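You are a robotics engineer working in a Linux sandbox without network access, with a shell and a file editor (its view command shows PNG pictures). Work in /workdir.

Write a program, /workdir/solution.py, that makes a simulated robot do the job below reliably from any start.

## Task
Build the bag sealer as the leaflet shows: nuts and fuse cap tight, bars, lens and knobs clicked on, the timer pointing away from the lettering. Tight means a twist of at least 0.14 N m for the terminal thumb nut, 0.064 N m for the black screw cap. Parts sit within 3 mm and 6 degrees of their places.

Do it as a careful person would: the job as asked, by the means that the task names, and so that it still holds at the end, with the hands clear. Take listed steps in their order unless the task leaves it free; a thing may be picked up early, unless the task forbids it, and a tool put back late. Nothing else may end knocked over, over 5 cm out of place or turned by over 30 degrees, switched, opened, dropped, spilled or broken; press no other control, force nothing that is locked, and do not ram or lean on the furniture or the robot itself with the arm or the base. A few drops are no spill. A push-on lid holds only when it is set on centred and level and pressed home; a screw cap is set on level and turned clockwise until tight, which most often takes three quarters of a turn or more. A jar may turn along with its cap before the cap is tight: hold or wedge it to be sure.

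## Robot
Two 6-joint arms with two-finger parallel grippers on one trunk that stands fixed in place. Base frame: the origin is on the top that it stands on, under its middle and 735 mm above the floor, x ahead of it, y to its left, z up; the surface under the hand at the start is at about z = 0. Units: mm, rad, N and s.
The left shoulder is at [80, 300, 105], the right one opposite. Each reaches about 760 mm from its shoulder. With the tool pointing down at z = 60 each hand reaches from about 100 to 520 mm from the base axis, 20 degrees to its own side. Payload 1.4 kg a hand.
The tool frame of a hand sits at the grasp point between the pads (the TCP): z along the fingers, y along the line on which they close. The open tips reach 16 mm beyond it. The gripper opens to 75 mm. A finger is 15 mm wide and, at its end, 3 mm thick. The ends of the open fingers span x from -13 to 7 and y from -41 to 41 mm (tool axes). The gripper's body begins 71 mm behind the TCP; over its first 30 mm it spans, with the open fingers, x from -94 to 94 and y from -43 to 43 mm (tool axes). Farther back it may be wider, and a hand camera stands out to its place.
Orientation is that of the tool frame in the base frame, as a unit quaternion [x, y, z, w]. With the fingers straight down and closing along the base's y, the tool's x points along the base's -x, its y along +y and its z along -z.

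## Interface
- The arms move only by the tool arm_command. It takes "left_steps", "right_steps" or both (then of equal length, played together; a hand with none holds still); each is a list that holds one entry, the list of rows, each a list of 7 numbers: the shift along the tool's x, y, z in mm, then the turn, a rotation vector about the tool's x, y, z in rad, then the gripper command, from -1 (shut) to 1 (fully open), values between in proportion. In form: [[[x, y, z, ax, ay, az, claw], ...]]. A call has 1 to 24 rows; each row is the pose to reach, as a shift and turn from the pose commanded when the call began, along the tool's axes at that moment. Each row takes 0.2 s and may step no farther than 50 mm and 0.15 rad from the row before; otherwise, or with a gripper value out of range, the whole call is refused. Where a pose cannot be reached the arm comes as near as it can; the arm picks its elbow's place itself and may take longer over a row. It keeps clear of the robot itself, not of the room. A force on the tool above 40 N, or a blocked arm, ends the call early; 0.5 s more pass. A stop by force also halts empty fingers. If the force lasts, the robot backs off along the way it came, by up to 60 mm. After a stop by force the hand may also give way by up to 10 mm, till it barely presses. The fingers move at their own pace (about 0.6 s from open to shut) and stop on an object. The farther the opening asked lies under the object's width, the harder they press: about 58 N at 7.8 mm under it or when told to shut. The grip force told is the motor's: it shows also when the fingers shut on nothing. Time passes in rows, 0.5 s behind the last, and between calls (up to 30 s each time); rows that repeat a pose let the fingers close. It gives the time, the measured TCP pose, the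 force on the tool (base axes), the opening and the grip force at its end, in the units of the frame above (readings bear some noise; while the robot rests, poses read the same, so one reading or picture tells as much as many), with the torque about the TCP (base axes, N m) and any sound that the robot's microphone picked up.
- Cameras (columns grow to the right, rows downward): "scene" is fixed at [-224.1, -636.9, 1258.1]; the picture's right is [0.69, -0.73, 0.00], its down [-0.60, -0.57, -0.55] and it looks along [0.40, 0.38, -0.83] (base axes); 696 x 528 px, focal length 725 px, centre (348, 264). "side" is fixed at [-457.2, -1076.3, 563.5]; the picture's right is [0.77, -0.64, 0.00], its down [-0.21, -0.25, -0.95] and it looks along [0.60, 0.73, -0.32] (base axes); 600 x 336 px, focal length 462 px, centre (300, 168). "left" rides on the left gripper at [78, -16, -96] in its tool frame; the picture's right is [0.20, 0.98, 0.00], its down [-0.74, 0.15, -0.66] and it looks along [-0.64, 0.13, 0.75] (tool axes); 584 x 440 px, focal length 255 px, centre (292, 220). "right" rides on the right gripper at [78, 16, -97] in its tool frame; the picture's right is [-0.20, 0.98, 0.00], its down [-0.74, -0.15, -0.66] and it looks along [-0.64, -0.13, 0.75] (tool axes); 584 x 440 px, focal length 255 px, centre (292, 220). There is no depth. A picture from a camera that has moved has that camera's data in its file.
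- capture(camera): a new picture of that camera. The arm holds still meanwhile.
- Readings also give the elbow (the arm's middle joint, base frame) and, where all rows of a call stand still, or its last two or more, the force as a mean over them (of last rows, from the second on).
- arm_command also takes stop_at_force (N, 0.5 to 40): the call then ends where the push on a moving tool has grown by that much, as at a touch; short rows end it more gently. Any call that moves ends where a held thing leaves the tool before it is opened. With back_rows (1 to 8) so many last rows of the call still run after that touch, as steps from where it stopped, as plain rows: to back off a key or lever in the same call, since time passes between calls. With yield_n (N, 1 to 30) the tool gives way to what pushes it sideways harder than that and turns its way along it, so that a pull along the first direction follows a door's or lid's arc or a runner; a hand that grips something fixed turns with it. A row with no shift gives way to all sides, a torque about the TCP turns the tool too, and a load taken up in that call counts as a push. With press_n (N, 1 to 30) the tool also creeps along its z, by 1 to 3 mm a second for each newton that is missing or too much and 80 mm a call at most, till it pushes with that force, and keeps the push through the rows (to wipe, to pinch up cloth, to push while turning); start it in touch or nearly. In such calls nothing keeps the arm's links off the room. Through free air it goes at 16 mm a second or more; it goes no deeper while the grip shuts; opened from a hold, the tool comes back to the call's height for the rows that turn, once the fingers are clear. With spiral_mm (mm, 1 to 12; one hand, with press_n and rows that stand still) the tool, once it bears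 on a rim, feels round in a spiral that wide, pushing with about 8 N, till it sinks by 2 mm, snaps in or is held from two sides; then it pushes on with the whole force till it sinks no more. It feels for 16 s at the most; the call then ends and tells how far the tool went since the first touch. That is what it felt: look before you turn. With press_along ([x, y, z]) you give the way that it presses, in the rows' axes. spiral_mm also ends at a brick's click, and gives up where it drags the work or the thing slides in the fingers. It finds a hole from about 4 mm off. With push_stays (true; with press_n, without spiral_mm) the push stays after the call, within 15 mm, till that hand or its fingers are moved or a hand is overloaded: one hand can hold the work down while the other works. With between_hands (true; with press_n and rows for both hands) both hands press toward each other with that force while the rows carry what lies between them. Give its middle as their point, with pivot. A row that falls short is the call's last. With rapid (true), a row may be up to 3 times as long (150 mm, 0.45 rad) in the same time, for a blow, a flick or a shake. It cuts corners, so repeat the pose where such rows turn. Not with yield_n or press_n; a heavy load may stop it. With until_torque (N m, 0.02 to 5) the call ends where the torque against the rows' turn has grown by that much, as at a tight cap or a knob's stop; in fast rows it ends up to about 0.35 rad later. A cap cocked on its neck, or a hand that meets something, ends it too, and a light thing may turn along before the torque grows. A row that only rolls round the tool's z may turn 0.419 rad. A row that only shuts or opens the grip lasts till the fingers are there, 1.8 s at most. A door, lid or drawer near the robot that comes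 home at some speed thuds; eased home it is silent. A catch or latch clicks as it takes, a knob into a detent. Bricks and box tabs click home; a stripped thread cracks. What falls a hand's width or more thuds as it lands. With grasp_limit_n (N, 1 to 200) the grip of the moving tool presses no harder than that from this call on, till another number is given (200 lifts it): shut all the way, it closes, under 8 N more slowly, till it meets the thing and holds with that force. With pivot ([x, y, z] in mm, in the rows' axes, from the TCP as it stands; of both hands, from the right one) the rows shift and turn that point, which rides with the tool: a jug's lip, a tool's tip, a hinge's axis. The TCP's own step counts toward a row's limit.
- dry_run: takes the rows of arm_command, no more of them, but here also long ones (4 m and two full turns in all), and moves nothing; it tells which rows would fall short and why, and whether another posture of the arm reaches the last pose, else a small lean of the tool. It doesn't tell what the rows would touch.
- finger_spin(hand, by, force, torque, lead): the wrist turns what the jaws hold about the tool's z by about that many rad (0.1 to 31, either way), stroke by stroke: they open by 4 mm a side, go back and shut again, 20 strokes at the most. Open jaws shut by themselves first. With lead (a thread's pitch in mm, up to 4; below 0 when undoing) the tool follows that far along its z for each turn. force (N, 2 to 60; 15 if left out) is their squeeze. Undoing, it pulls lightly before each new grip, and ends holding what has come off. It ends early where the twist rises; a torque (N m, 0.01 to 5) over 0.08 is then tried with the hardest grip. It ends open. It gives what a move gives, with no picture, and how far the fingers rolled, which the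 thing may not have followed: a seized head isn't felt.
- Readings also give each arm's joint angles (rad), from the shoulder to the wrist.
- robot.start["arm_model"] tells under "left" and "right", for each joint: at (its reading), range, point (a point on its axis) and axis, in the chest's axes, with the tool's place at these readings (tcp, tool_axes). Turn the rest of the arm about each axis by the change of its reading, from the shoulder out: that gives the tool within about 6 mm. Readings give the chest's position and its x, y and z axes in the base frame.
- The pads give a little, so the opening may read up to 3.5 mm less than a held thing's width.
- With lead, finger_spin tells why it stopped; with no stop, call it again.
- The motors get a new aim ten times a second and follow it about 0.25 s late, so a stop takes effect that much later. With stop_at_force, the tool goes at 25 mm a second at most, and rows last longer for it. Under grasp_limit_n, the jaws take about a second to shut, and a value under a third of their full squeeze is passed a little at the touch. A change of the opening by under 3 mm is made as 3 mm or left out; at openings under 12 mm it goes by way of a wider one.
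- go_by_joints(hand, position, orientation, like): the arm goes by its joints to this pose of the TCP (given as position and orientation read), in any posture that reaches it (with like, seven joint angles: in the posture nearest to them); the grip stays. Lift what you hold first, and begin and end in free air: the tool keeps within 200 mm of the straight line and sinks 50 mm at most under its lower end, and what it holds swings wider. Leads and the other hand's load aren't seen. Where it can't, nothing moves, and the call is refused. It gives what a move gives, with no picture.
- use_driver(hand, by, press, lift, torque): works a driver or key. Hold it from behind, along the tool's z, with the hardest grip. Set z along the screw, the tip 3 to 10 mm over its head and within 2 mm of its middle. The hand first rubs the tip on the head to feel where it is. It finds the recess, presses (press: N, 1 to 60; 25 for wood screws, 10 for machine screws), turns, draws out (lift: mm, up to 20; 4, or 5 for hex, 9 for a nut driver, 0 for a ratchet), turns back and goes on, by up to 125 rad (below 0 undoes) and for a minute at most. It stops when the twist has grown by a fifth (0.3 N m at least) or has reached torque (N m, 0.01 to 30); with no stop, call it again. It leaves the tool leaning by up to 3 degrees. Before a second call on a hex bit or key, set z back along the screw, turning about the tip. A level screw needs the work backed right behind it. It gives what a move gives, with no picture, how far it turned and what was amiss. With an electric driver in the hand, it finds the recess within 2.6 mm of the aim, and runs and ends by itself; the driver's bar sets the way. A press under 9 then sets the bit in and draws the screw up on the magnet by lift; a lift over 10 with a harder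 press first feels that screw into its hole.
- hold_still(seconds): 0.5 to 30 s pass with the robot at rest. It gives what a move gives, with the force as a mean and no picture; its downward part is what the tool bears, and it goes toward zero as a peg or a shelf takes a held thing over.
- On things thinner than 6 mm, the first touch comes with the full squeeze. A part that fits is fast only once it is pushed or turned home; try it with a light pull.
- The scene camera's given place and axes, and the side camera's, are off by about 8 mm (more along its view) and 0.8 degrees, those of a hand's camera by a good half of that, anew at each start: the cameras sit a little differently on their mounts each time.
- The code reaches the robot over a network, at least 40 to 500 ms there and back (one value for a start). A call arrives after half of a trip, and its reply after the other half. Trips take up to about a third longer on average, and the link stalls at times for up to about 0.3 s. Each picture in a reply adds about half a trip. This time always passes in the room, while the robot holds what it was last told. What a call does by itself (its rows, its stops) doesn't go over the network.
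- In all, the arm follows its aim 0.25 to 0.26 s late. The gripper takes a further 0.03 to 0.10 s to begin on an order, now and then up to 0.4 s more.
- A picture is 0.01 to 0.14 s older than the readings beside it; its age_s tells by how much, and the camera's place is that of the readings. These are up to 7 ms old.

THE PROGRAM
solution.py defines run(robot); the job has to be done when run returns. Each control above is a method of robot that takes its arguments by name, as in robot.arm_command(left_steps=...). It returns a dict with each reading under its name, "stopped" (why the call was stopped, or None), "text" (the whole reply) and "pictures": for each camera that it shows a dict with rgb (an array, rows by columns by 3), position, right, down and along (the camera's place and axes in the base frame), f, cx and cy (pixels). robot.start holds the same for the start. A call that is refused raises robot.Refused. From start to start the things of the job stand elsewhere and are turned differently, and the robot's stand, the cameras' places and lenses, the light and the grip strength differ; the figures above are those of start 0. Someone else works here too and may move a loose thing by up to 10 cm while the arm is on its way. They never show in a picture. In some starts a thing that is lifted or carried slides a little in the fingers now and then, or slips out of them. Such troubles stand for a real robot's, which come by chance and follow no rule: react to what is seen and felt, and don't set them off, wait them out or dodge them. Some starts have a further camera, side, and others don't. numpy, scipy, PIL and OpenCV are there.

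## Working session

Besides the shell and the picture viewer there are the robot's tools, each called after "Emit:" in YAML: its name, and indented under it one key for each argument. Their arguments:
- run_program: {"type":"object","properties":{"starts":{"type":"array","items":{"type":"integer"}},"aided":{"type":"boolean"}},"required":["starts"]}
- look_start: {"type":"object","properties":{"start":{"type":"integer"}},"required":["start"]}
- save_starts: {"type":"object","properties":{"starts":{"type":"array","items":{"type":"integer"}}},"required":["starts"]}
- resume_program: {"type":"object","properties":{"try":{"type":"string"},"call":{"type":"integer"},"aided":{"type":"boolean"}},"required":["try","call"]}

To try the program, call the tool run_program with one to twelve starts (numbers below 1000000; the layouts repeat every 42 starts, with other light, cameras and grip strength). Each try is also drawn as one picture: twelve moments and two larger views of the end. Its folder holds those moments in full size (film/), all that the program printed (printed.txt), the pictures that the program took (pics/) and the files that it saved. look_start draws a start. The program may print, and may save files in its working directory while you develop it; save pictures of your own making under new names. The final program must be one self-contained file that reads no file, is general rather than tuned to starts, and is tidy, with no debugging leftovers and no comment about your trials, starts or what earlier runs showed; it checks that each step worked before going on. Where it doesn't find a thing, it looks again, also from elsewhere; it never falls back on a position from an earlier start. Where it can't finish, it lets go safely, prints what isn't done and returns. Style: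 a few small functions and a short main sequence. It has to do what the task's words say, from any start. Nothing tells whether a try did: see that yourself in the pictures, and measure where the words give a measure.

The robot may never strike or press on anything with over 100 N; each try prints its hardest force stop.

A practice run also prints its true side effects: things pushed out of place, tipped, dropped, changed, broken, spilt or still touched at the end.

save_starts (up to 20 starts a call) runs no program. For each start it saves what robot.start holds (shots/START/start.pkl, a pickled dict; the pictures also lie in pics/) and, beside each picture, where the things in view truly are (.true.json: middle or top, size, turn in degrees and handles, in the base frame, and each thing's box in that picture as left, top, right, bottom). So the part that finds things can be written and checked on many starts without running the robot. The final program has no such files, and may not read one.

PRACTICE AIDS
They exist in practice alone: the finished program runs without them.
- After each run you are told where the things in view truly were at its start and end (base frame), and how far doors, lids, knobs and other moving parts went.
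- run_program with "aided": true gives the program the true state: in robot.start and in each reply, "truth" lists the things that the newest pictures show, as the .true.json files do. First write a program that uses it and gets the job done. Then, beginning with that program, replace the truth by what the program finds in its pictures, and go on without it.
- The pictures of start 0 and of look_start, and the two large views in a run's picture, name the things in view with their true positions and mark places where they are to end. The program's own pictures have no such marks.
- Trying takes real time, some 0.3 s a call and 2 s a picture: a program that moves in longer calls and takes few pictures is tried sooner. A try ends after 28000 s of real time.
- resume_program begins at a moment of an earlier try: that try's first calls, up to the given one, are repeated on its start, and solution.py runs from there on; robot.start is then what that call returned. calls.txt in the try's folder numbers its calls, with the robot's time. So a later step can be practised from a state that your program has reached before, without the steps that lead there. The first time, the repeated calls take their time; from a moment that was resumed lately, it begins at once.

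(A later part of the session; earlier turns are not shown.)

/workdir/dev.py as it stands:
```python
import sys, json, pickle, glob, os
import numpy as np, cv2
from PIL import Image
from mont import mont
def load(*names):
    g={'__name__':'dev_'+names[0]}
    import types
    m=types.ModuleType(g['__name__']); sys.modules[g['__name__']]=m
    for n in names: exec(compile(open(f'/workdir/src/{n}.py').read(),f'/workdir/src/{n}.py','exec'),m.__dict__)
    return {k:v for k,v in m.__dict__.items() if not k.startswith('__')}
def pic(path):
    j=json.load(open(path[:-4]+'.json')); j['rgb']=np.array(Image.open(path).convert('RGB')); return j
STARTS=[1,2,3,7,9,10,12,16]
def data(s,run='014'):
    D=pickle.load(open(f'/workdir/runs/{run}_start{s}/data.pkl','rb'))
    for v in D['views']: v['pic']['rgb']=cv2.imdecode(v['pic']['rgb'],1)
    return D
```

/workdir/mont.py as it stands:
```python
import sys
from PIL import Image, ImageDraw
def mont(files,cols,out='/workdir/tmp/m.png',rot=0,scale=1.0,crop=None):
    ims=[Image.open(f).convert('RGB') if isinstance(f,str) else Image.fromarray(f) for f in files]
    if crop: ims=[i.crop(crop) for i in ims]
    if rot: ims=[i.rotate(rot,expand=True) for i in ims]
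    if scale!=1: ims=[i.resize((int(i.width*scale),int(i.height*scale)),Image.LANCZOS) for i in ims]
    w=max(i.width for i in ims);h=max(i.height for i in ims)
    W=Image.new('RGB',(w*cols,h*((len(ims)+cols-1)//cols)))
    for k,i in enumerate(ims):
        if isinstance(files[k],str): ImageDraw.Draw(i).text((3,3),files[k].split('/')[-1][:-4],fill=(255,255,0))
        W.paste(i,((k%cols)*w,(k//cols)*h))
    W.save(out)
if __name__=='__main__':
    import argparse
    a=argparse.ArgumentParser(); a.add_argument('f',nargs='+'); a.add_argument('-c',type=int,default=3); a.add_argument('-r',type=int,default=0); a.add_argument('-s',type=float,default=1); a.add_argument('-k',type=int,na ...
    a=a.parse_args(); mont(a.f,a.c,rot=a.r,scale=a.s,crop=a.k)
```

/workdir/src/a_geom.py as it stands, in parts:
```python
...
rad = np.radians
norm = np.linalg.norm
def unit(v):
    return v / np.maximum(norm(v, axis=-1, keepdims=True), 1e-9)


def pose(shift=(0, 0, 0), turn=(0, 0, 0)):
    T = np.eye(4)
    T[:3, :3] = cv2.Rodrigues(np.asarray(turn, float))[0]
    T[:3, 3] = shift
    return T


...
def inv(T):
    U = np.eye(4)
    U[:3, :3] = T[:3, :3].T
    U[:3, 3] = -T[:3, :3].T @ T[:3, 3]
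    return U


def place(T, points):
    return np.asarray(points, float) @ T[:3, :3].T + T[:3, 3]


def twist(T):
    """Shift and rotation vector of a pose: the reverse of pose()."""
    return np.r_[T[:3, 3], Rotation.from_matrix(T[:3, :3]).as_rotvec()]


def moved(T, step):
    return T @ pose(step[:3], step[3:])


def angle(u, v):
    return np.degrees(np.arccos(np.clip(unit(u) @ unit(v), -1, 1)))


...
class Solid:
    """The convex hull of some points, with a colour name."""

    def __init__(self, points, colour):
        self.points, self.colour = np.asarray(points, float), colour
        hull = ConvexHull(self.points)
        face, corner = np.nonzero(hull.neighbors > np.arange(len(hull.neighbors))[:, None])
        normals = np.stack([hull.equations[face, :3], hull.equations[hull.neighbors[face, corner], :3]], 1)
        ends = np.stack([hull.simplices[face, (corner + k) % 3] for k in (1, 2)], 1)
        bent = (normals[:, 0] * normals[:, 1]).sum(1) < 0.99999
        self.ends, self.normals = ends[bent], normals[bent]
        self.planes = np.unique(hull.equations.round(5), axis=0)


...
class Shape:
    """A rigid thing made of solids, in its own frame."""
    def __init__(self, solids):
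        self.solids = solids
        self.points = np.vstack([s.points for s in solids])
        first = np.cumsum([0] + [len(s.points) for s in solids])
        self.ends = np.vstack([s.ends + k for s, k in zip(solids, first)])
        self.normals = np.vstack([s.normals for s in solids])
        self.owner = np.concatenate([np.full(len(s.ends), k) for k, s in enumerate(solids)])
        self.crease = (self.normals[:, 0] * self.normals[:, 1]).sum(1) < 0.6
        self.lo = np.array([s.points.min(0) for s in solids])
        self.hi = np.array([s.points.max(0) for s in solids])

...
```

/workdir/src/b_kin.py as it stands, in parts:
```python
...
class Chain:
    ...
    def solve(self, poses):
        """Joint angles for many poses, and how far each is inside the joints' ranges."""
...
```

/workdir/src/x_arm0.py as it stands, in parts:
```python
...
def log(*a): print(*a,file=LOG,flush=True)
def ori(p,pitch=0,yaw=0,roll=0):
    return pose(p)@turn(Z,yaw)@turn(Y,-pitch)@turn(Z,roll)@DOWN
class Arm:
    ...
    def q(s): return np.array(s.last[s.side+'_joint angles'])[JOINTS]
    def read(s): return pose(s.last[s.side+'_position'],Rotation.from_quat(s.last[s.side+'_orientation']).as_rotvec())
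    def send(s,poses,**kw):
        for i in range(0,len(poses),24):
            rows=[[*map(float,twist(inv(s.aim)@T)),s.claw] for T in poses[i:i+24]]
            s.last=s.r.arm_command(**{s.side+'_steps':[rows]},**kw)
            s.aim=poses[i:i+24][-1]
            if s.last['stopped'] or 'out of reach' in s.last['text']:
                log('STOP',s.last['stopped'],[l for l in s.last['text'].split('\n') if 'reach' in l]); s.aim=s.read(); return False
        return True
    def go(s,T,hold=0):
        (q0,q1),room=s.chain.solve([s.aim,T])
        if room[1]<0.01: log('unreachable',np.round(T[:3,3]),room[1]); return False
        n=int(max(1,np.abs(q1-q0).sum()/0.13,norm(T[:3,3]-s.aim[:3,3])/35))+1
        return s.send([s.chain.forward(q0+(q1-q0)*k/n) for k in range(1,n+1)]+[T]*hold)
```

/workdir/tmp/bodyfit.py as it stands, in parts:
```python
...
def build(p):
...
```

View /workdir/tmp/m.png

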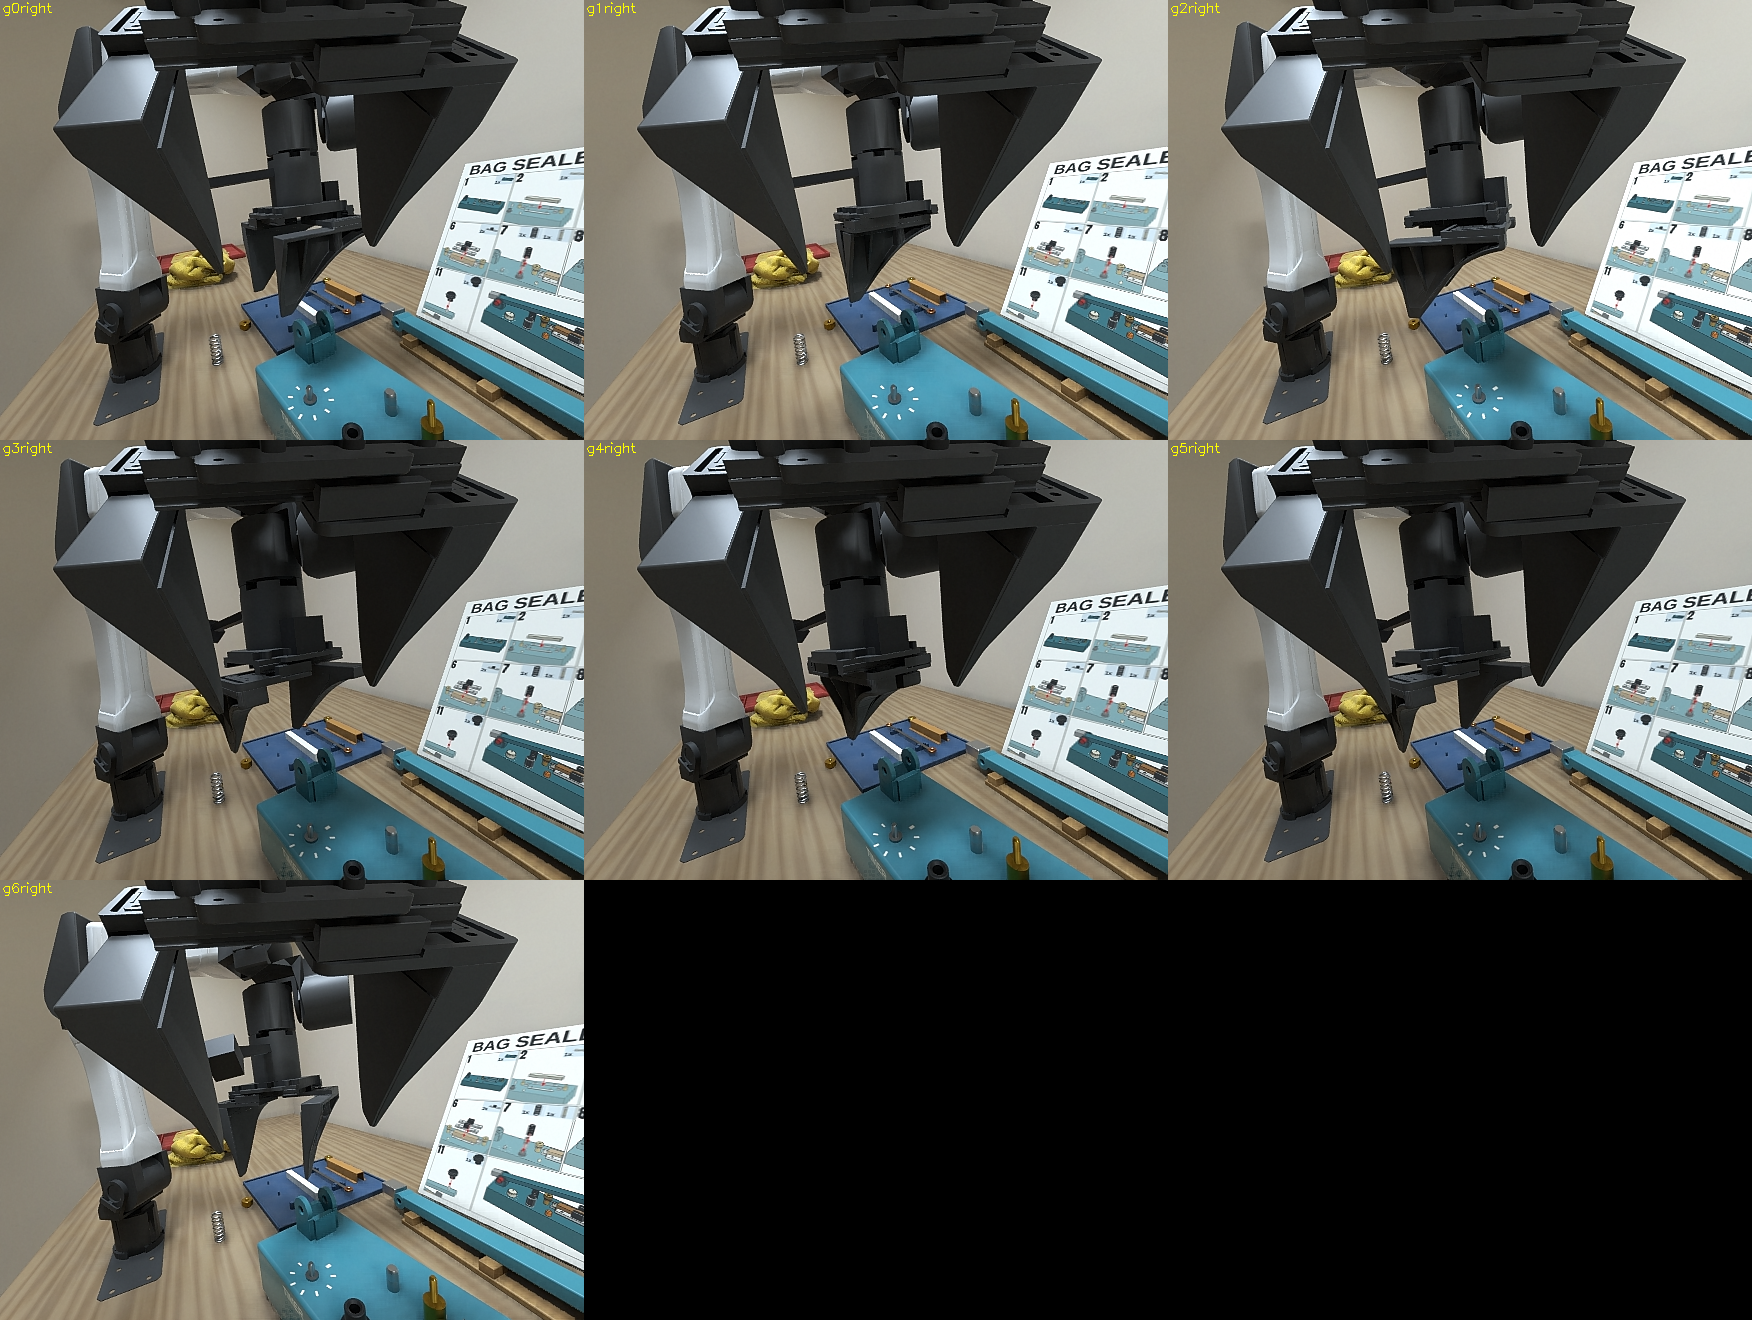

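```bash
cd /workdir
python - <<'E'
import re
s=open('/workdir/src/a_geom.py').read()
s=s.replace('''def angle(u, v):''','''def adjoint(T):
    """Takes a twist from the frame T to the frame that T is given in."""
    R = T[:3, :3]
    return np.block([[R, np.cross(T[:3, 3], R.T).T], [np.zeros((3, 3)), R]])


def doubt(mm, degrees, frame=np.eye(4)):
    """Covariance of a pose that may be shifted along and turned about the axes of a frame."""
    root = adjoint(frame) * np.r_[np.ones(3) * mm, np.ones(3) * rad(degrees)]
    return root @ root.T


def angle(u, v):''')
s=s.replace('''        self.owner = np.concatenate([np.full(len(s.ends), k) for k, s in enumerate(solids)])
''','''        self.owner = np.concatenate([np.full(len(s.ends), k) for k, s in enumerate(solids)])
        self.colours = np.array([s.colour for s in solids])
''')
s=s.replace('''"""The convex hull of some points, with a colour name."""''','''"""The convex hull of some points, in one of the colours."""''')
open('/workdir/src/a_geom.py','w').write(s)
E
cat > src/c_see.py <<'E'


# ---------------------------------------------------------------- colours

TABLE = np.array([130.0, 106.0, 80.0])
# darkest tone, lightest tone and tolerance, under a light that shows the table top as TABLE
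TONES = np.array([
    [50, 40, 28, 200, 168, 130, 7],
    [10, 40, 46, 95, 185, 200, 11],
    [8, 8, 8, 70, 68, 68, 8],
    [30, 30, 28, 255, 255, 255, 16],
    [35, 28, 2, 245, 200, 40, 16],
    [110, 108, 100, 250, 248, 240, 8],
    [16, 24, 40, 100, 125, 170, 9],
    [65, 68, 68, 215, 225, 235, 7],
    [70, 42, 16, 215, 155, 80, 8],
    [100, 45, 15, 240, 150, 85, 14],
    [110, 48, 2, 245, 135, 25, 13],
    [80, 8, 8, 225, 50, 40, 14],
    [90, 84, 68, 240, 230, 205, 6]], np.float32)
WOOD, TEAL, BLACK, STEEL, BRASS, WHITE, BLUE, GREY, TAN, COPPER, ORANGE, RED, CREAM = range(len(TONES))


def mismatch(rgb, colour):
    """How far pixels are from a colour, in units of its tolerance."""
    tone = TONES[colour]
    span, rest = tone[..., 3:6] - tone[..., :3], rgb - tone[..., :3]
    share = np.clip((rest * span).sum(-1) / (span * span).sum(-1), 0, 1)
    return norm(rest - share[..., None] * span, axis=-1) / tone[..., 6] * 160 / (rgb.max(-1) + 40)


def likeness(rgb, colour):
    return 1 / (1 + (mismatch(rgb, colour) / 1.6) ** 4)


def table_tone(rgb):
    """The colour of the wood in a picture, if it shows enough of it."""
    pixels = rgb[::4, ::4].reshape(-1, 3).astype(float)
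    red, green, blue = np.log(pixels + 12).T
    wood = (abs(red - green - 0.24) < 0.14) & (abs(blue - green + 0.32) < 0.18)
    return [np.median(pixels[wood], 0)] if wood.mean() > 0.1 else []


# ---------------------------------------------------------------- fitting shapes to pictures

class View:
    """A picture, the pose of its camera, and the things that stand before the lens."""

    def __init__(self, picture, gain, T, near=()):
        self.rgb = cv2.GaussianBlur(picture["rgb"].astype(np.float32), (0, 0), 0.6) * gain.astype(np.float32)
        self.f, self.centre = picture["f"], np.array([picture["cx"], picture["cy"]]) - 0.5
        self.size = np.array(self.rgb.shape[1::-1])
        self.T, self.near = T, list(near)

    def pixels(self, points):
        """The pixels of points in the base frame, and whether the picture takes them in."""
        C = place(inv(self.T), points)
        uv = self.f * C[..., :2] / np.maximum(C[..., 2:], 5.0) + self.centre
        return uv, (C[..., 2] > 20) & (uv > 3).all(-1) & (uv < self.size - 4).all(-1)

    def colours(self, uv):
        uv = uv.astype(np.float32)
        return cv2.remap(self.rgb, uv[..., 0], uv[..., 1], cv2.INTER_LINEAR, borderMode=cv2.BORDER_REPLICATE)

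    def cast(self, things, points):
        """What the camera sees toward each point: how many mm beyond it, and in which colour."""
        eye = self.T[:3, 3]
        first, colour = np.full(len(points), np.inf), np.full(len(points), WOOD)
        for shape, T in things + [(shape, self.T @ U) for shape, U in self.near]:
            share, solid = shape.cast(place(inv(T), eye), place(inv(T), points))
            colour = np.where(share < first, shape.colours[solid], colour)
            first = np.minimum(first, share)
        return (first - 1) * norm(points - eye, axis=1), colour


def outline(view, shape, T, count):
    """Points on the edges of a shape that face the camera: their edges and places."""
    eye = inv(T)[:3] @ view.T[:, 3]
    a, b = shape.points[shape.ends.T]
    facing = ((eye - a)[:, None] * shape.normals).sum(2) > 0
    edge = np.flatnonzero((facing[:, 0] != facing[:, 1]) | (facing.all(1) & shape.crease))
    a, b = a[edge], b[edge]
    sight = (a + b) / 2 - eye
    length = view.f * norm(np.cross(b - a, sight), axis=1) / (sight * sight).sum(1)
    total = np.cumsum(length)
    spacing = max(1.5, total[-1] / count)
    marks = np.arange(spacing / 2, total[-1], spacing)
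    k = np.searchsorted(total, marks)
    points = place(T, a[k] + (b - a)[k] * ((total[k] - marks) / length[k])[:, None])
    shown = view.pixels(points)[1]
    return edge[k][shown], points[shown]


class Edges:
    """The visible edge points of a shape, and where across each the picture shows an edge of that kind."""

    def __init__(self, view, shape, T, others, reach, count):
        edge, points = outline(view, shape, T, count)
        sight = points - view.T[:3, 3]
        along = np.diff(shape.points[shape.ends[edge]], axis=1)[:, 0] @ T[:3, :3].T
        out = unit(np.cross(along, sight))
        out *= np.where((out * (shape.normals[edge].sum(1) @ T[:3, :3].T)).sum(1) < 0, -1, 1)[:, None]
        pixel = sight @ view.T[:3, 2:3] / view.f
        things = [(shape, T), *others]
        clear = view.cast(things, points)[0] > -0.7
        beyond, behind = view.cast(things, points + 1.5 * pixel * out)
        keep = clear & (beyond > -8)
        self.edge, self.points, pixel, out = edge[keep], points[keep], pixel[keep], out[keep]
        self.offset = self.weight = np.zeros((0, 1))
        across = out @ view.T[:3, :2]
        self.slope = out / pixel / norm(across, axis=1, keepdims=True)
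        if len(out):
            self.search(view, unit(across), shape.colours[shape.owner[self.edge]], behind[keep], reach)

    def search(self, view, across, inside, outside, reach):
        steps = np.arange(-reach - 2, reach + 2.1, 0.5)
        line = view.pixels(self.points)[0][:, None] + steps[:, None] * across[:, None]
        aside = (across[:, ::-1] * [1, -1])[:, None]
        rgb = sum(view.colours(line + k * aside) for k in (-0.8, 0, 0.8)) / 3
        change = norm(rgb[:, 2:] - rgb[:, :-2], axis=2)[:, 2:-2]
        before, here, after = change[:, :-2], change[:, 1:-1], change[:, 2:]
        offset = steps[4:-4] + 0.25 * (before - after) / np.minimum(before - 2 * here + after, -1e-6)
        strength = np.clip(here / (rgb[:, 4:-4].mean(2) + 25) / 0.12, 0, 1) ** 1.5 * ((here >= before) & (here > after))
        mirror = (inside == STEEL) & (outside != STEEL)
        wrong = mismatch(rgb, np.where(mirror, outside, inside)[:, None])
        inner, outer = wrong[:, :-8], wrong[:, 8:]
        inner, outer = np.where(mirror[:, None], (outer, inner), (inner, outer))
        border = np.clip(1.6 * (outer - inner) / (outer + 1), 0, 1)
        crease = 0.5 / (1 + (np.maximum(inner, outer) / 2.5) ** 4)
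        weight = strength * np.where((inside == outside)[:, None], crease, np.maximum(border, 0.2 * crease))
        best = np.argsort(-weight + 1e-3 * abs(steps[4:-4]), axis=1)[:, :8]
        self.offset, self.weight = np.take_along_axis(offset, best, 1), np.take_along_axis(weight, best, 1)

    def pull(self, shift, blur):
        """Where each point should lie, given its present shift in pixels, and how sure that is."""
        weight = self.weight * np.exp(-0.5 * (np.clip((self.offset - shift[:, None]) / blur, -9, 9)) ** 2)
        total = weight.sum(1)
        return (weight * self.offset).sum(1) / (total + 1e-12), total / (total + 0.2)


@dataclass
class Fit:
    T: np.ndarray
    cov: np.ndarray
    support: float
    points: int


def fit(shape, T, cov, views, others=(), slack=(0, 0), count=500):
    """The pose near T that lays a shape's edges on those of the pictures; each camera may be off by slack."""
    slacks = [doubt(*slack, inv(T) @ view.T) for view in views]
    steps, eye, blur = np.zeros((len(views), 6)), np.eye(6), None
    while True:
        poses = [moved(T, step) for step in steps]
        if blur is None:
            blur = min(20.0, max(1.0, image_doubt(shape, T, cov + slacks[0], views[0])))
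        edges = [Edges(view, shape, U, others, int(2.5 * blur) + 1, count) for view, U in zip(views, poses)]
        slopes = [np.c_[e.slope @ T[:3, :3], np.cross(e.points - U[:3, 3], e.slope) @ T[:3, :3]] for e, U in zip(edges, poses)]
        start, last = steps.copy(), blur < 1.5
        for blur in np.geomspace(blur, max(0.8, blur / 3), 7):
            terms, sure = [], []
            for e, J, step, base, S in zip(edges, slopes, steps, start, slacks):
                target, weight = e.pull(J @ (step - base), blur)
                sure.append(weight)
                weighted = J.T * weight / max(1.0, blur) ** 2
                terms.append(np.linalg.solve(eye + weighted @ J @ S, weighted @ np.c_[J, target + J @ base]))
            total = sum(terms)
            after = cov @ np.linalg.inv(eye + total[:, :6] @ cov)
            common = after @ total[:, 6]
            steps = np.array([common + S @ (term[:, 6] - term[:, :6] @ common) for term, S in zip(terms, slacks)])
        if last:
            sure = np.concatenate(sure)
            return Fit(moved(T, common), after, sure.sum() / (len(sure) + 5), len(sure))


def image_doubt(shape, T, cov, view):
    """By about how many pixels a pose's doubt moves the shape in a picture."""
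    points = shape.points[view.pixels(place(T, shape.points))[1]][::7]
    if not len(points):
        return 0.0
    values, vectors = np.linalg.eigh(cov)
    roots = (vectors * np.sqrt(np.abs(values))).T
    here = view.pixels(place(T, points))[0]
    shifts = np.array([view.pixels(place(moved(T, root), points))[0] - here for root in roots])
    return np.sqrt(np.median((shifts ** 2).sum((0, 2))) / 2)
E
cat > src/x_dev.py <<'E'
def cam_pose(p):
    T=np.eye(4); T[:3,:3]=Rotation.from_matrix(np.array([p[k] for k in ("right","down","along")]).T).as_matrix(); T[:3,3]=p['position']; return T
def draw(view,items,scale=2,crop=None,others=(),count=3000,gain=1.0):
    """items: (shape,T); green = supported, red = not"""
    im=cv2.resize(np.clip(view.rgb*gain,0,255).astype(np.uint8),None,fx=scale,fy=scale,interpolation=cv2.INTER_CUBIC)
    for shape,T in items:
        e=Edges(view,shape,T,list(others),3,count)
        if not len(e.points): continue
        w=e.pull(np.zeros(len(e.points)),.8)[1]
        for (u,v),k in zip(view.pixels(e.points)[0],w):
            x,y=int(round((u+.5)*scale-.5)),int(round((v+.5)*scale-.5)); im[y:y+1+(scale>3),x:x+1+(scale>3)]=(0,255,0) if k>.5 else (255,255,0) if k>.25 else (255,0,0)
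    if crop is not None:
        x0,y0,x1,y1=[int(c*scale) for c in crop]
        im=np.pad(im,((900,900),(900,900),(0,0)))[y0+900:y1+900,x0+900:x1+900]
    return np.ascontiguousarray(im[::-1,::-1])
def around(view,point,w,h=None):
    u,v=view.pixels(np.array(point,float))[0]; h=h or w
    u=np.clip(u,0,584); v=np.clip(v,0,440)
    return (int(u-w),int(v-h),int(u+w),int(v+h))
def refine(build,par,free,obs,blurs,prior=2.0,count=1200,verbose=True):
    """obs: list of dict(view,T,cov,others[,T0,key,args]); fits par[free] and each pose (prior cov about T0). Obs with the same key share the pose step."""
    n=len(free); p0=dict(par)
    for o in obs: o.setdefault('T0',o['T'].copy())
    for blur in blurs:
        cache={}
        H=np.eye(n)/prior**2; g=np.array([p0[k]-par[k] for k in free])/prior**2; back=[]; stat=[]; groups={}
        for i,o in enumerate(obs): groups.setdefault(o.get('key',('i',i)),[]).append(o)
        for G in groups.values():
            A=np.zeros((n+6,n+6)); b=np.zeros(n+6)
            for o in G:
                a=o.get('args',())
                if a not in cache:
                    sh=build(par,*a); cache[a]=sh,np.array([(build({**par,k:par[k]+1e-3},*a).points-sh.points)/1e-3 for k in free]).reshape(n,len(sh.points),3)
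                shape,dP=cache[a]; T=o['T']; e=Edges(o['view'],shape,T,o.get('others',[]),int(2.5*blur)+1,count)
                if len(e.points)<5: continue
                r,w=e.pull(np.zeros(len(e.points)),blur); P=place(inv(T),e.points); S=e.slope@T[:3,:3]
                ia,ib=shape.ends[e.edge].T; s=(norm(P-shape.points[ia],axis=1)/norm(shape.points[ib]-shape.points[ia],axis=1))[:,None]
                J=np.c_[((dP[:,ia]*(1-s)+dP[:,ib]*s)*S).sum(2).T,S,np.cross(P,S)]
                A+=J.T@(J*w[:,None]); b+=J.T@(w*r); stat.append((w.mean(),np.sqrt((w*r*r).sum()/(w.sum()+1e-9)))); o['stat']=stat[-1]
            L=np.linalg.inv(o['cov']+1e-10*np.eye(6)); A[n:,n:]+=L; b[n:]+=L@twist(inv(o['T'])@o['T0'])
            K=np.linalg.inv(A[n:,n:]); H+=A[:n,:n]-A[:n,n:]@K@A[n:,:n]; g+=b[:n]-A[:n,n:]@K@b[n:]; back.append((G,K,A[n:,:n],b[n:]))
        x=np.linalg.solve(H,g) if n else np.zeros(0)
        for k,d in zip(free,x): par[k]+=d
        for G,K,B,b in back:
            for o in G: o['T']=moved(o['T'],K@(b-B@x))
    if verbose:
        print('support %.2f rms %.2f n %d'%(*np.mean(stat,0),len(stat)))
        if n: print(' '.join('%s=%.2f%s'%(k,par[k],'?' if s>.3 else '') for k,s in zip(free,np.sqrt(np.diag(np.linalg.inv(H))))))
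    return par
E
python - <<'E'
import sys; sys.path.insert(0,'/workdir')
from dev import *
ims=[]
for side,k in (('right',0),('right',3)):
    p,r=pickle.load(open(f'/workdir/runs/011_start0/f{k}_{side}.pkl','rb'))
    im=np.clip(p['rgb'].astype(float)*1.8,0,255).astype(np.uint8)
    im=cv2.resize(im,None,fx=3,fy=3,interpolation=cv2.INTER_CUBIC)
    for x in range(0,584,20): cv2.putText(im,str(x),(x*3,150*3+12),0,.4,(255,0,0)); im[::6,x*3]=(255,0,0)
    for y in range(0,440,20): cv2.putText(im,str(y),(130,y*3),0,.4,(255,0,0)); im[y*3,::6]=(255,0,0)
    ims.append(im[450:,120:1680])
mont(ims,1)
E
```

```text
(no output)
```

View /workdir/tmp/m.png

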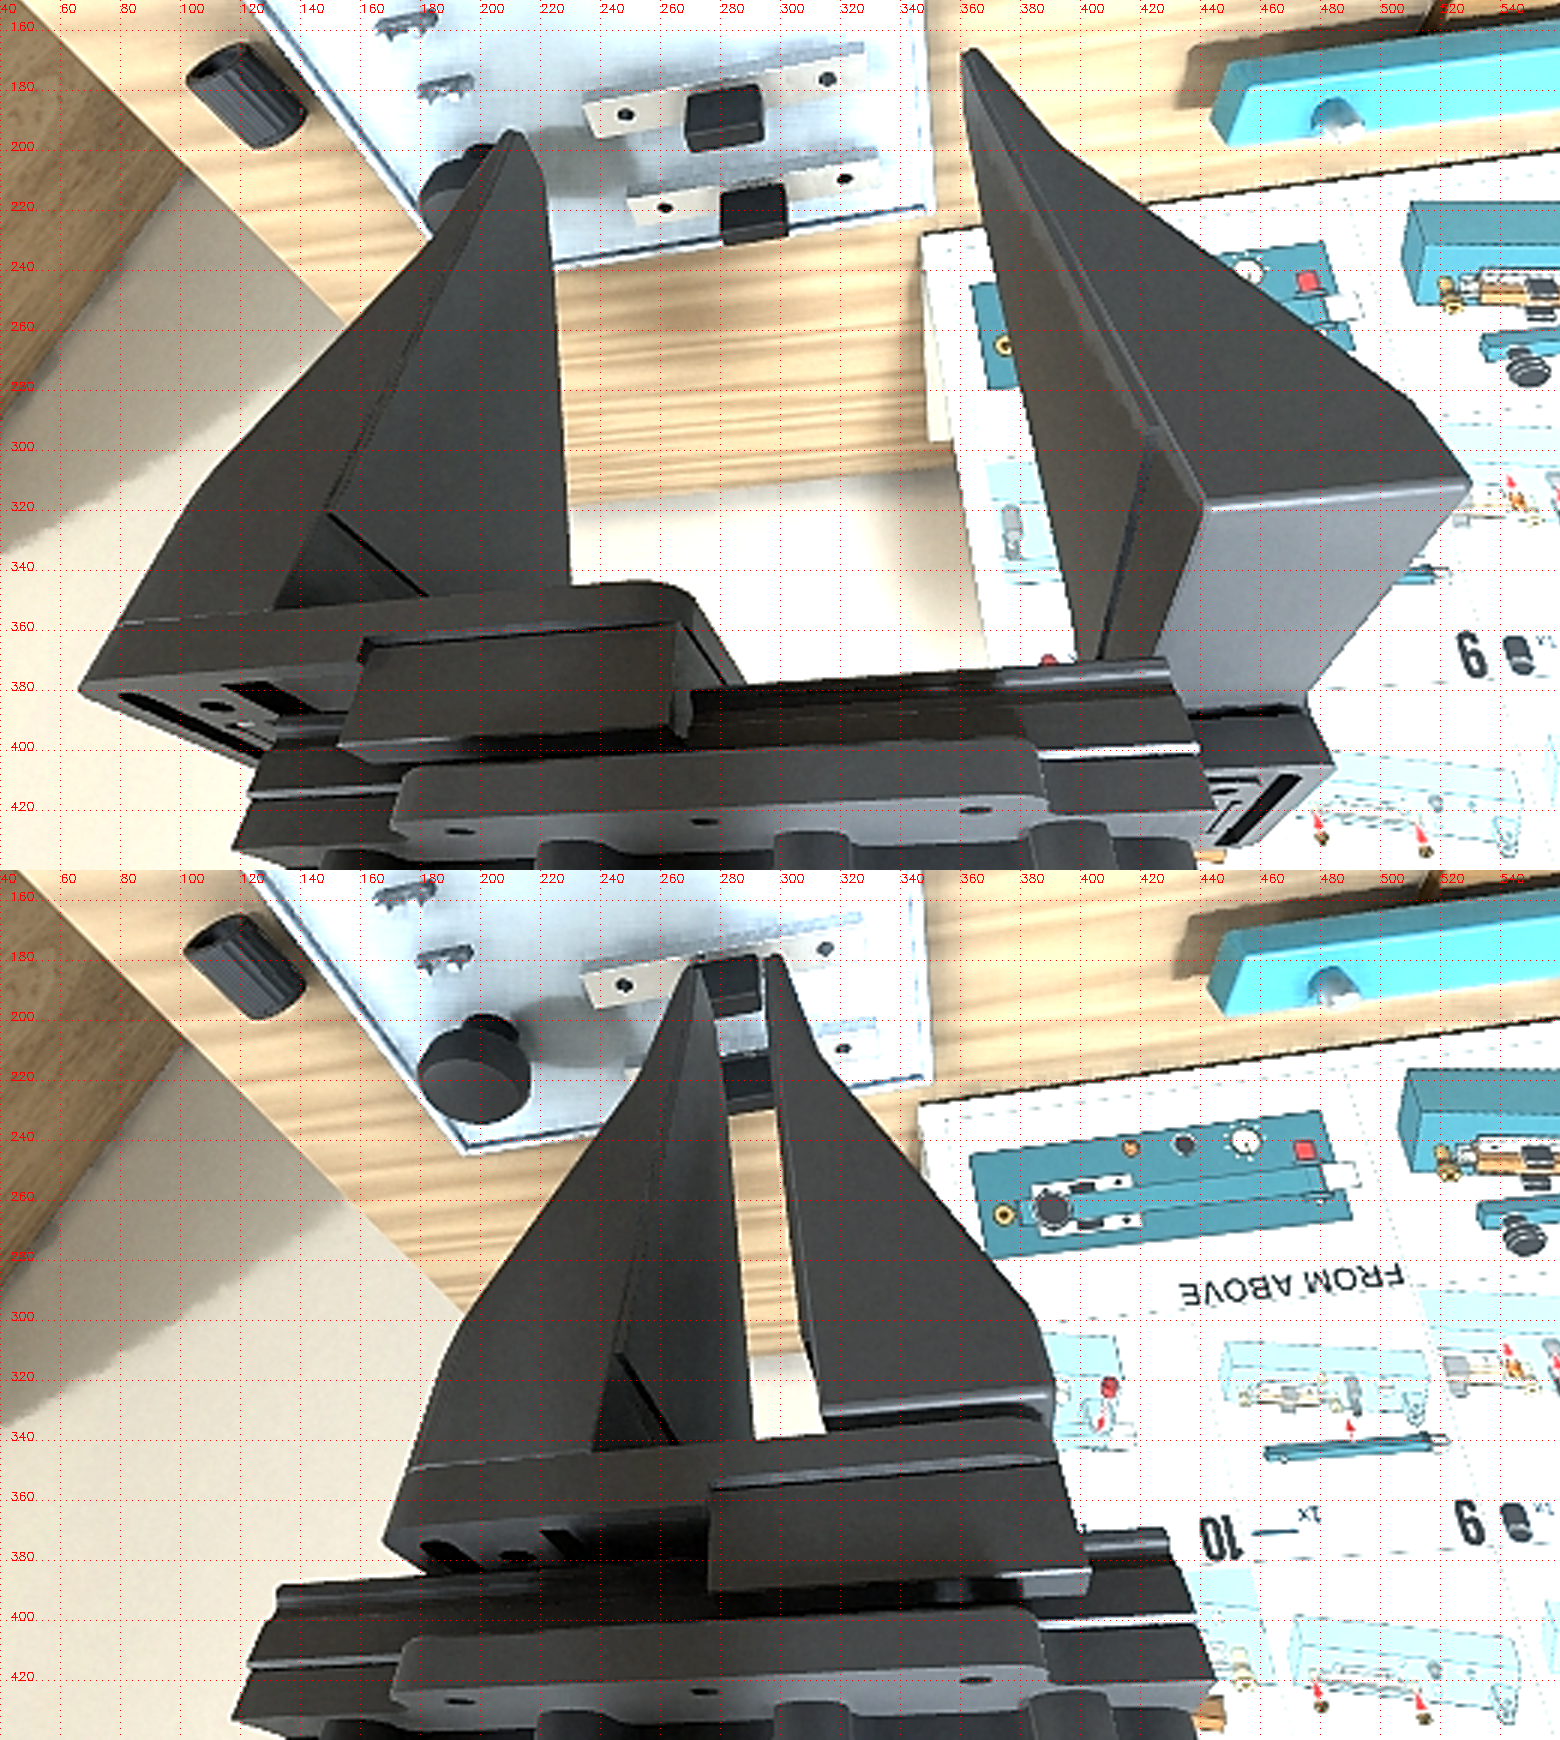

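```bash
cd /workdir; cat > tmp/fing0.py <<'E'
import sys; sys.path.insert(0,'/workdir')
from dev import *
globals().update(load('a_geom','b_kin','c_see','x_dev'))
def tool(r,side): return pose(r[side+'_position'],Rotation.from_quat(r[side+'_orientation']).as_rotvec())
M={}
for side in('right','left'):
    L=[]
    for s in range(42):
        st=pickle.load(open(f'/workdir/shots/{s}/start.pkl','rb')); L.append(twist(inv(tool(st,side))@cam_pose(st['pictures'][side])))
    L=np.array(L); print(side,L.mean(0).round(4),L.std(0).round(4), set(round(pickle.load(open(f'/workdir/shots/{s}/start.pkl','rb'))['pictures'][side]['f'],1) for s in range(42)))
p,r=pickle.load(open('/workdir/runs/011_start0/f0_right.pkl','rb')); T=inv(tool(r,'right'))@cam_pose(p); print(twist(T))
def bp(u,v,y):
    d=T[:3,:3]@[(u-292)/254.9,(v-220)/254.9,1]; return (T[:3,3]+d*(y-T[1,3])/d[1]).round(1)
for uv in [(211,194),(219,200),(222,212),(226,280),(230,343),(150,321),(132,353),(182,348)]: print(uv,bp(*uv,-37.5))
for uv in [(362,166),(362,185),(380,275),(398,370),(441,319),(424,291),(424,368)]: print(uv,bp(*uv,37.5))
E
python tmp/fing0.py
```

```text
right [ 78.2179  16.4434 -95.2842  -0.515   -0.6327   1.6894] [0.8532 0.8149 0.3055 0.0013 0.0011 0.0013] {254.9}
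left [ 78.1157 -16.1097 -97.0061  -0.5992  -0.4879   1.304 ] [0.5631 0.4303 0.3437 0.0013 0.0013 0.0013] {254.9}
[ 78.69666566  17.32835602 -95.40955346  -0.5152617   -0.63468031
   1.69001011]
(211, 194) [ 14.4 -37.5   9.1]
(219, 200) [  6.9 -37.5  14.1]
(222, 212) [  1.  -37.5  11. ]
(226, 280) [-20.2 -37.5 -18.1]
(230, 343) [-38.  -37.5 -41.9]
(150, 321) [ 17.8 -37.5 -59. ]
(132, 353) [ 19.1 -37.5 -68.3]
(182, 348) [ -1.4 -37.5 -58.9]
(362, 166) [12.9 37.5 12.6]
(362, 185) [ 1.  37.5 14.1]
(380, 275) [-24.7  37.5 -23.1]
(398, 370) [-49.7  37.5 -54.9]
(441, 319) [ 22.7  37.5 -68.9]
(424, 291) [ 20.3  37.5 -60.5]
(424, 368) [ -5.   37.5 -69. ]
```

```bash
cd /workdir; sed -i 's/        self.size = np.array(self.rgb.shape\[1::-1\])/        self.size = np.array(self.rgb.shape[1::-1]) * [1, 0.76]/' src/c_see.py
cat > tmp/fing1.py <<'E'
import sys; sys.path.insert(0,'/workdir')
from dev import *
globals().update(load('a_geom','b_kin','c_see','x_dev'))
def tool(r,side): return pose(r[side+'_position'],Rotation.from_quat(r[side+'_orientation']).as_rotvec())
par=dict(z0=16,f0=7,b0=-2,t0=2,z1=3,f1=8.5,b1=-13,t1=5,z2=-44,f2=14,b2=-46,t2=19,z3=-62,f3=16,b3=-62,t3=20,g=0,g2=0,g3=0)
def build(p,gap):
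    S=[]
    for s in(-1,1):
        for k in range(3):
            S.append(Solid([(p[e+str(j)],s*(gap/2+p['g']+(p.get('g%d'%j,0))+t),p['z%d'%j]) for j in(k,k+1) for e in 'fb' for t in(0,p['t%d'%j])],BLACK))
    return Shape(S)
obs=[]
def add(p,r,side,key):
    v=View(p,TABLE/table_tone(p['rgb'])[0] if table_tone(p['rgb']) else np.ones(3),inv(tool(r,side))@cam_pose(p))
    obs.append(dict(view=v,T=np.eye(4),cov=doubt((2.5,2.5,4),.5,v.T),args=(round(r[side+'_finger_gap'],0) if r[side+'_finger_gap']>70 else r[side+'_finger_gap'],),key=key))
for side in('right','left'):
    for k in range(1,4): add(*pickle.load(open(f'/workdir/runs/011_start0/f{k}_{side}.pkl','rb')),side,(0,side))
    for s in range(42):
        st=pickle.load(open(f'/workdir/shots/{s}/start.pkl','rb')); add(st['pictures'][side],st,side,(s,side))
refine(build,par,[],obs,[10,8,6,5],count=500)
refine(build,par,[k for k in par if k not in('g','z3')],obs,[5,4,3,3,2,2,1.5,1.5,1,1,1],count=600,prior=3)
tw=np.array([twist(inv(o['view'].T)@inv(o['T'])@o['view'].T) for o in obs]); print(tw.mean(0).round(3),tw.std(0).round(3)); print(tw[[0,3,4,5,45,48,49]].round(3))
pickle.dump((par,[(o['key'],o['T']) for o in obs]),open('tmp/fing1.pkl','wb'))
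mont([draw(o['view'],[(build(par,*o['args']),o['T'])],2,(60,150,540,345),gain=1.4) for o in [obs[i] for i in(2,3,6,47,48,53)]],2)
E
time python tmp/fing1.py
```

```text
support 0.63 rms 2.56 n 90
support 0.46 rms 0.66 n 90
z0=13.14 f0=6.44? b0=-4.75? t0=3.53 z1=-4.41 f1=7.13? b1=-19.10? t1=4.05 z2=-45.41 f2=7.75? b2=-59.82? t2=16.16 f3=7.20? b3=-62.00? t3=21.26 g2=3.34 g3=4.88
[ 3.300e-02  6.510e-01 -2.336e+00 -2.000e-03 -1.000e-03 -0.000e+00] [2.608 2.511 5.023 0.008 0.01  0.008]
[[ 1.960e+00  3.569e+00  3.118e+00 -2.000e-03  1.000e-03 -3.000e-03]
 [ 1.955e+00  3.572e+00  3.118e+00 -2.000e-03  1.000e-03 -3.000e-03]
 [-2.226e+00  5.019e+00 -1.408e+00  1.000e-03  6.000e-03 -0.000e+00]
 [ 1.180e-01  1.000e-02  3.402e+00  4.000e-03  3.000e-03  5.000e-03]
 [ 4.235e+00 -2.582e+00 -8.833e+00 -1.300e-02 -3.000e-03 -7.000e-03]
 [ 4.246e+00 -2.571e+00 -8.828e+00 -1.300e-02 -3.000e-03 -7.000e-03]
 [-3.626e+00  2.360e-01  3.130e+00  2.300e-02 -1.200e-02 -4.300e-02]]
real	0m12.322s
user	0m12.001s
sys	0m0.504s
```

View /workdir/tmp/m.png

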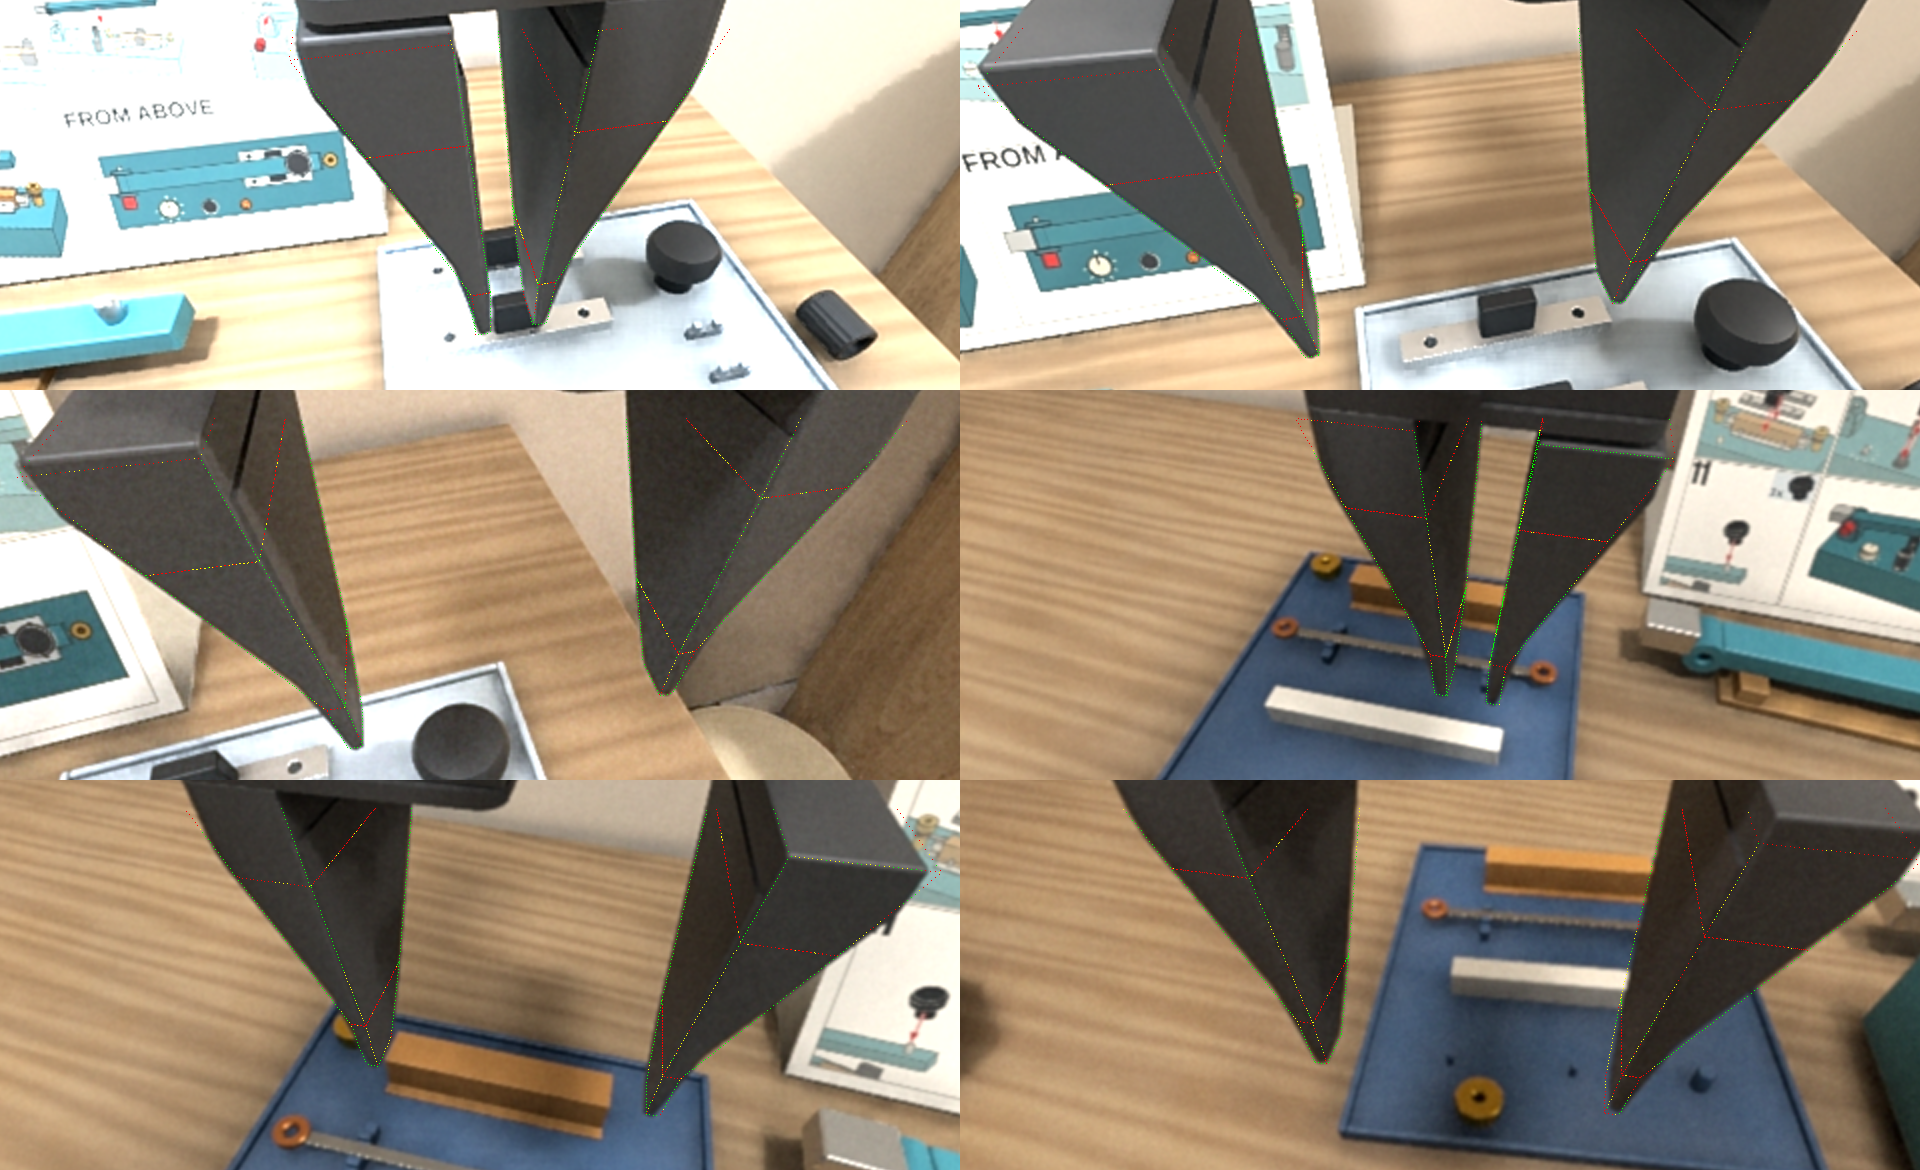

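```bash
cd /workdir; cat > src/e2.py <<'E'
def run(robot):
    arms={s:Arm(robot,s) for s in('left','right')}; D=[]
    for s,A in arms.items():
        k=1 if s=='left' else -1; a=rad((35 if k>0 else -20)*k)
        A.go(ori([60+250*np.cos(a),300*k+250*np.sin(a),150],0,np.degrees(a),0),hold=1)
        for claw in (1,.2,-.4,-.75,-1):
            A.claw=claw; A.send([A.aim]*4)
            p=dict(robot.capture(camera=s)['pictures'][s]); p['rgb']=cv2.imencode('.png',p['rgb'])[1]
            D.append(dict(side=s,pic=p,read=A.read(),gap=A.last[s+'_finger_gap'],q=A.q()))
    pickle.dump(dict(views=D),open('data.pkl','wb'))
E
cat src/a_geom.py src/b_kin.py src/x_arm0.py src/e2.py > solution.py
```

```text
(no output)
```

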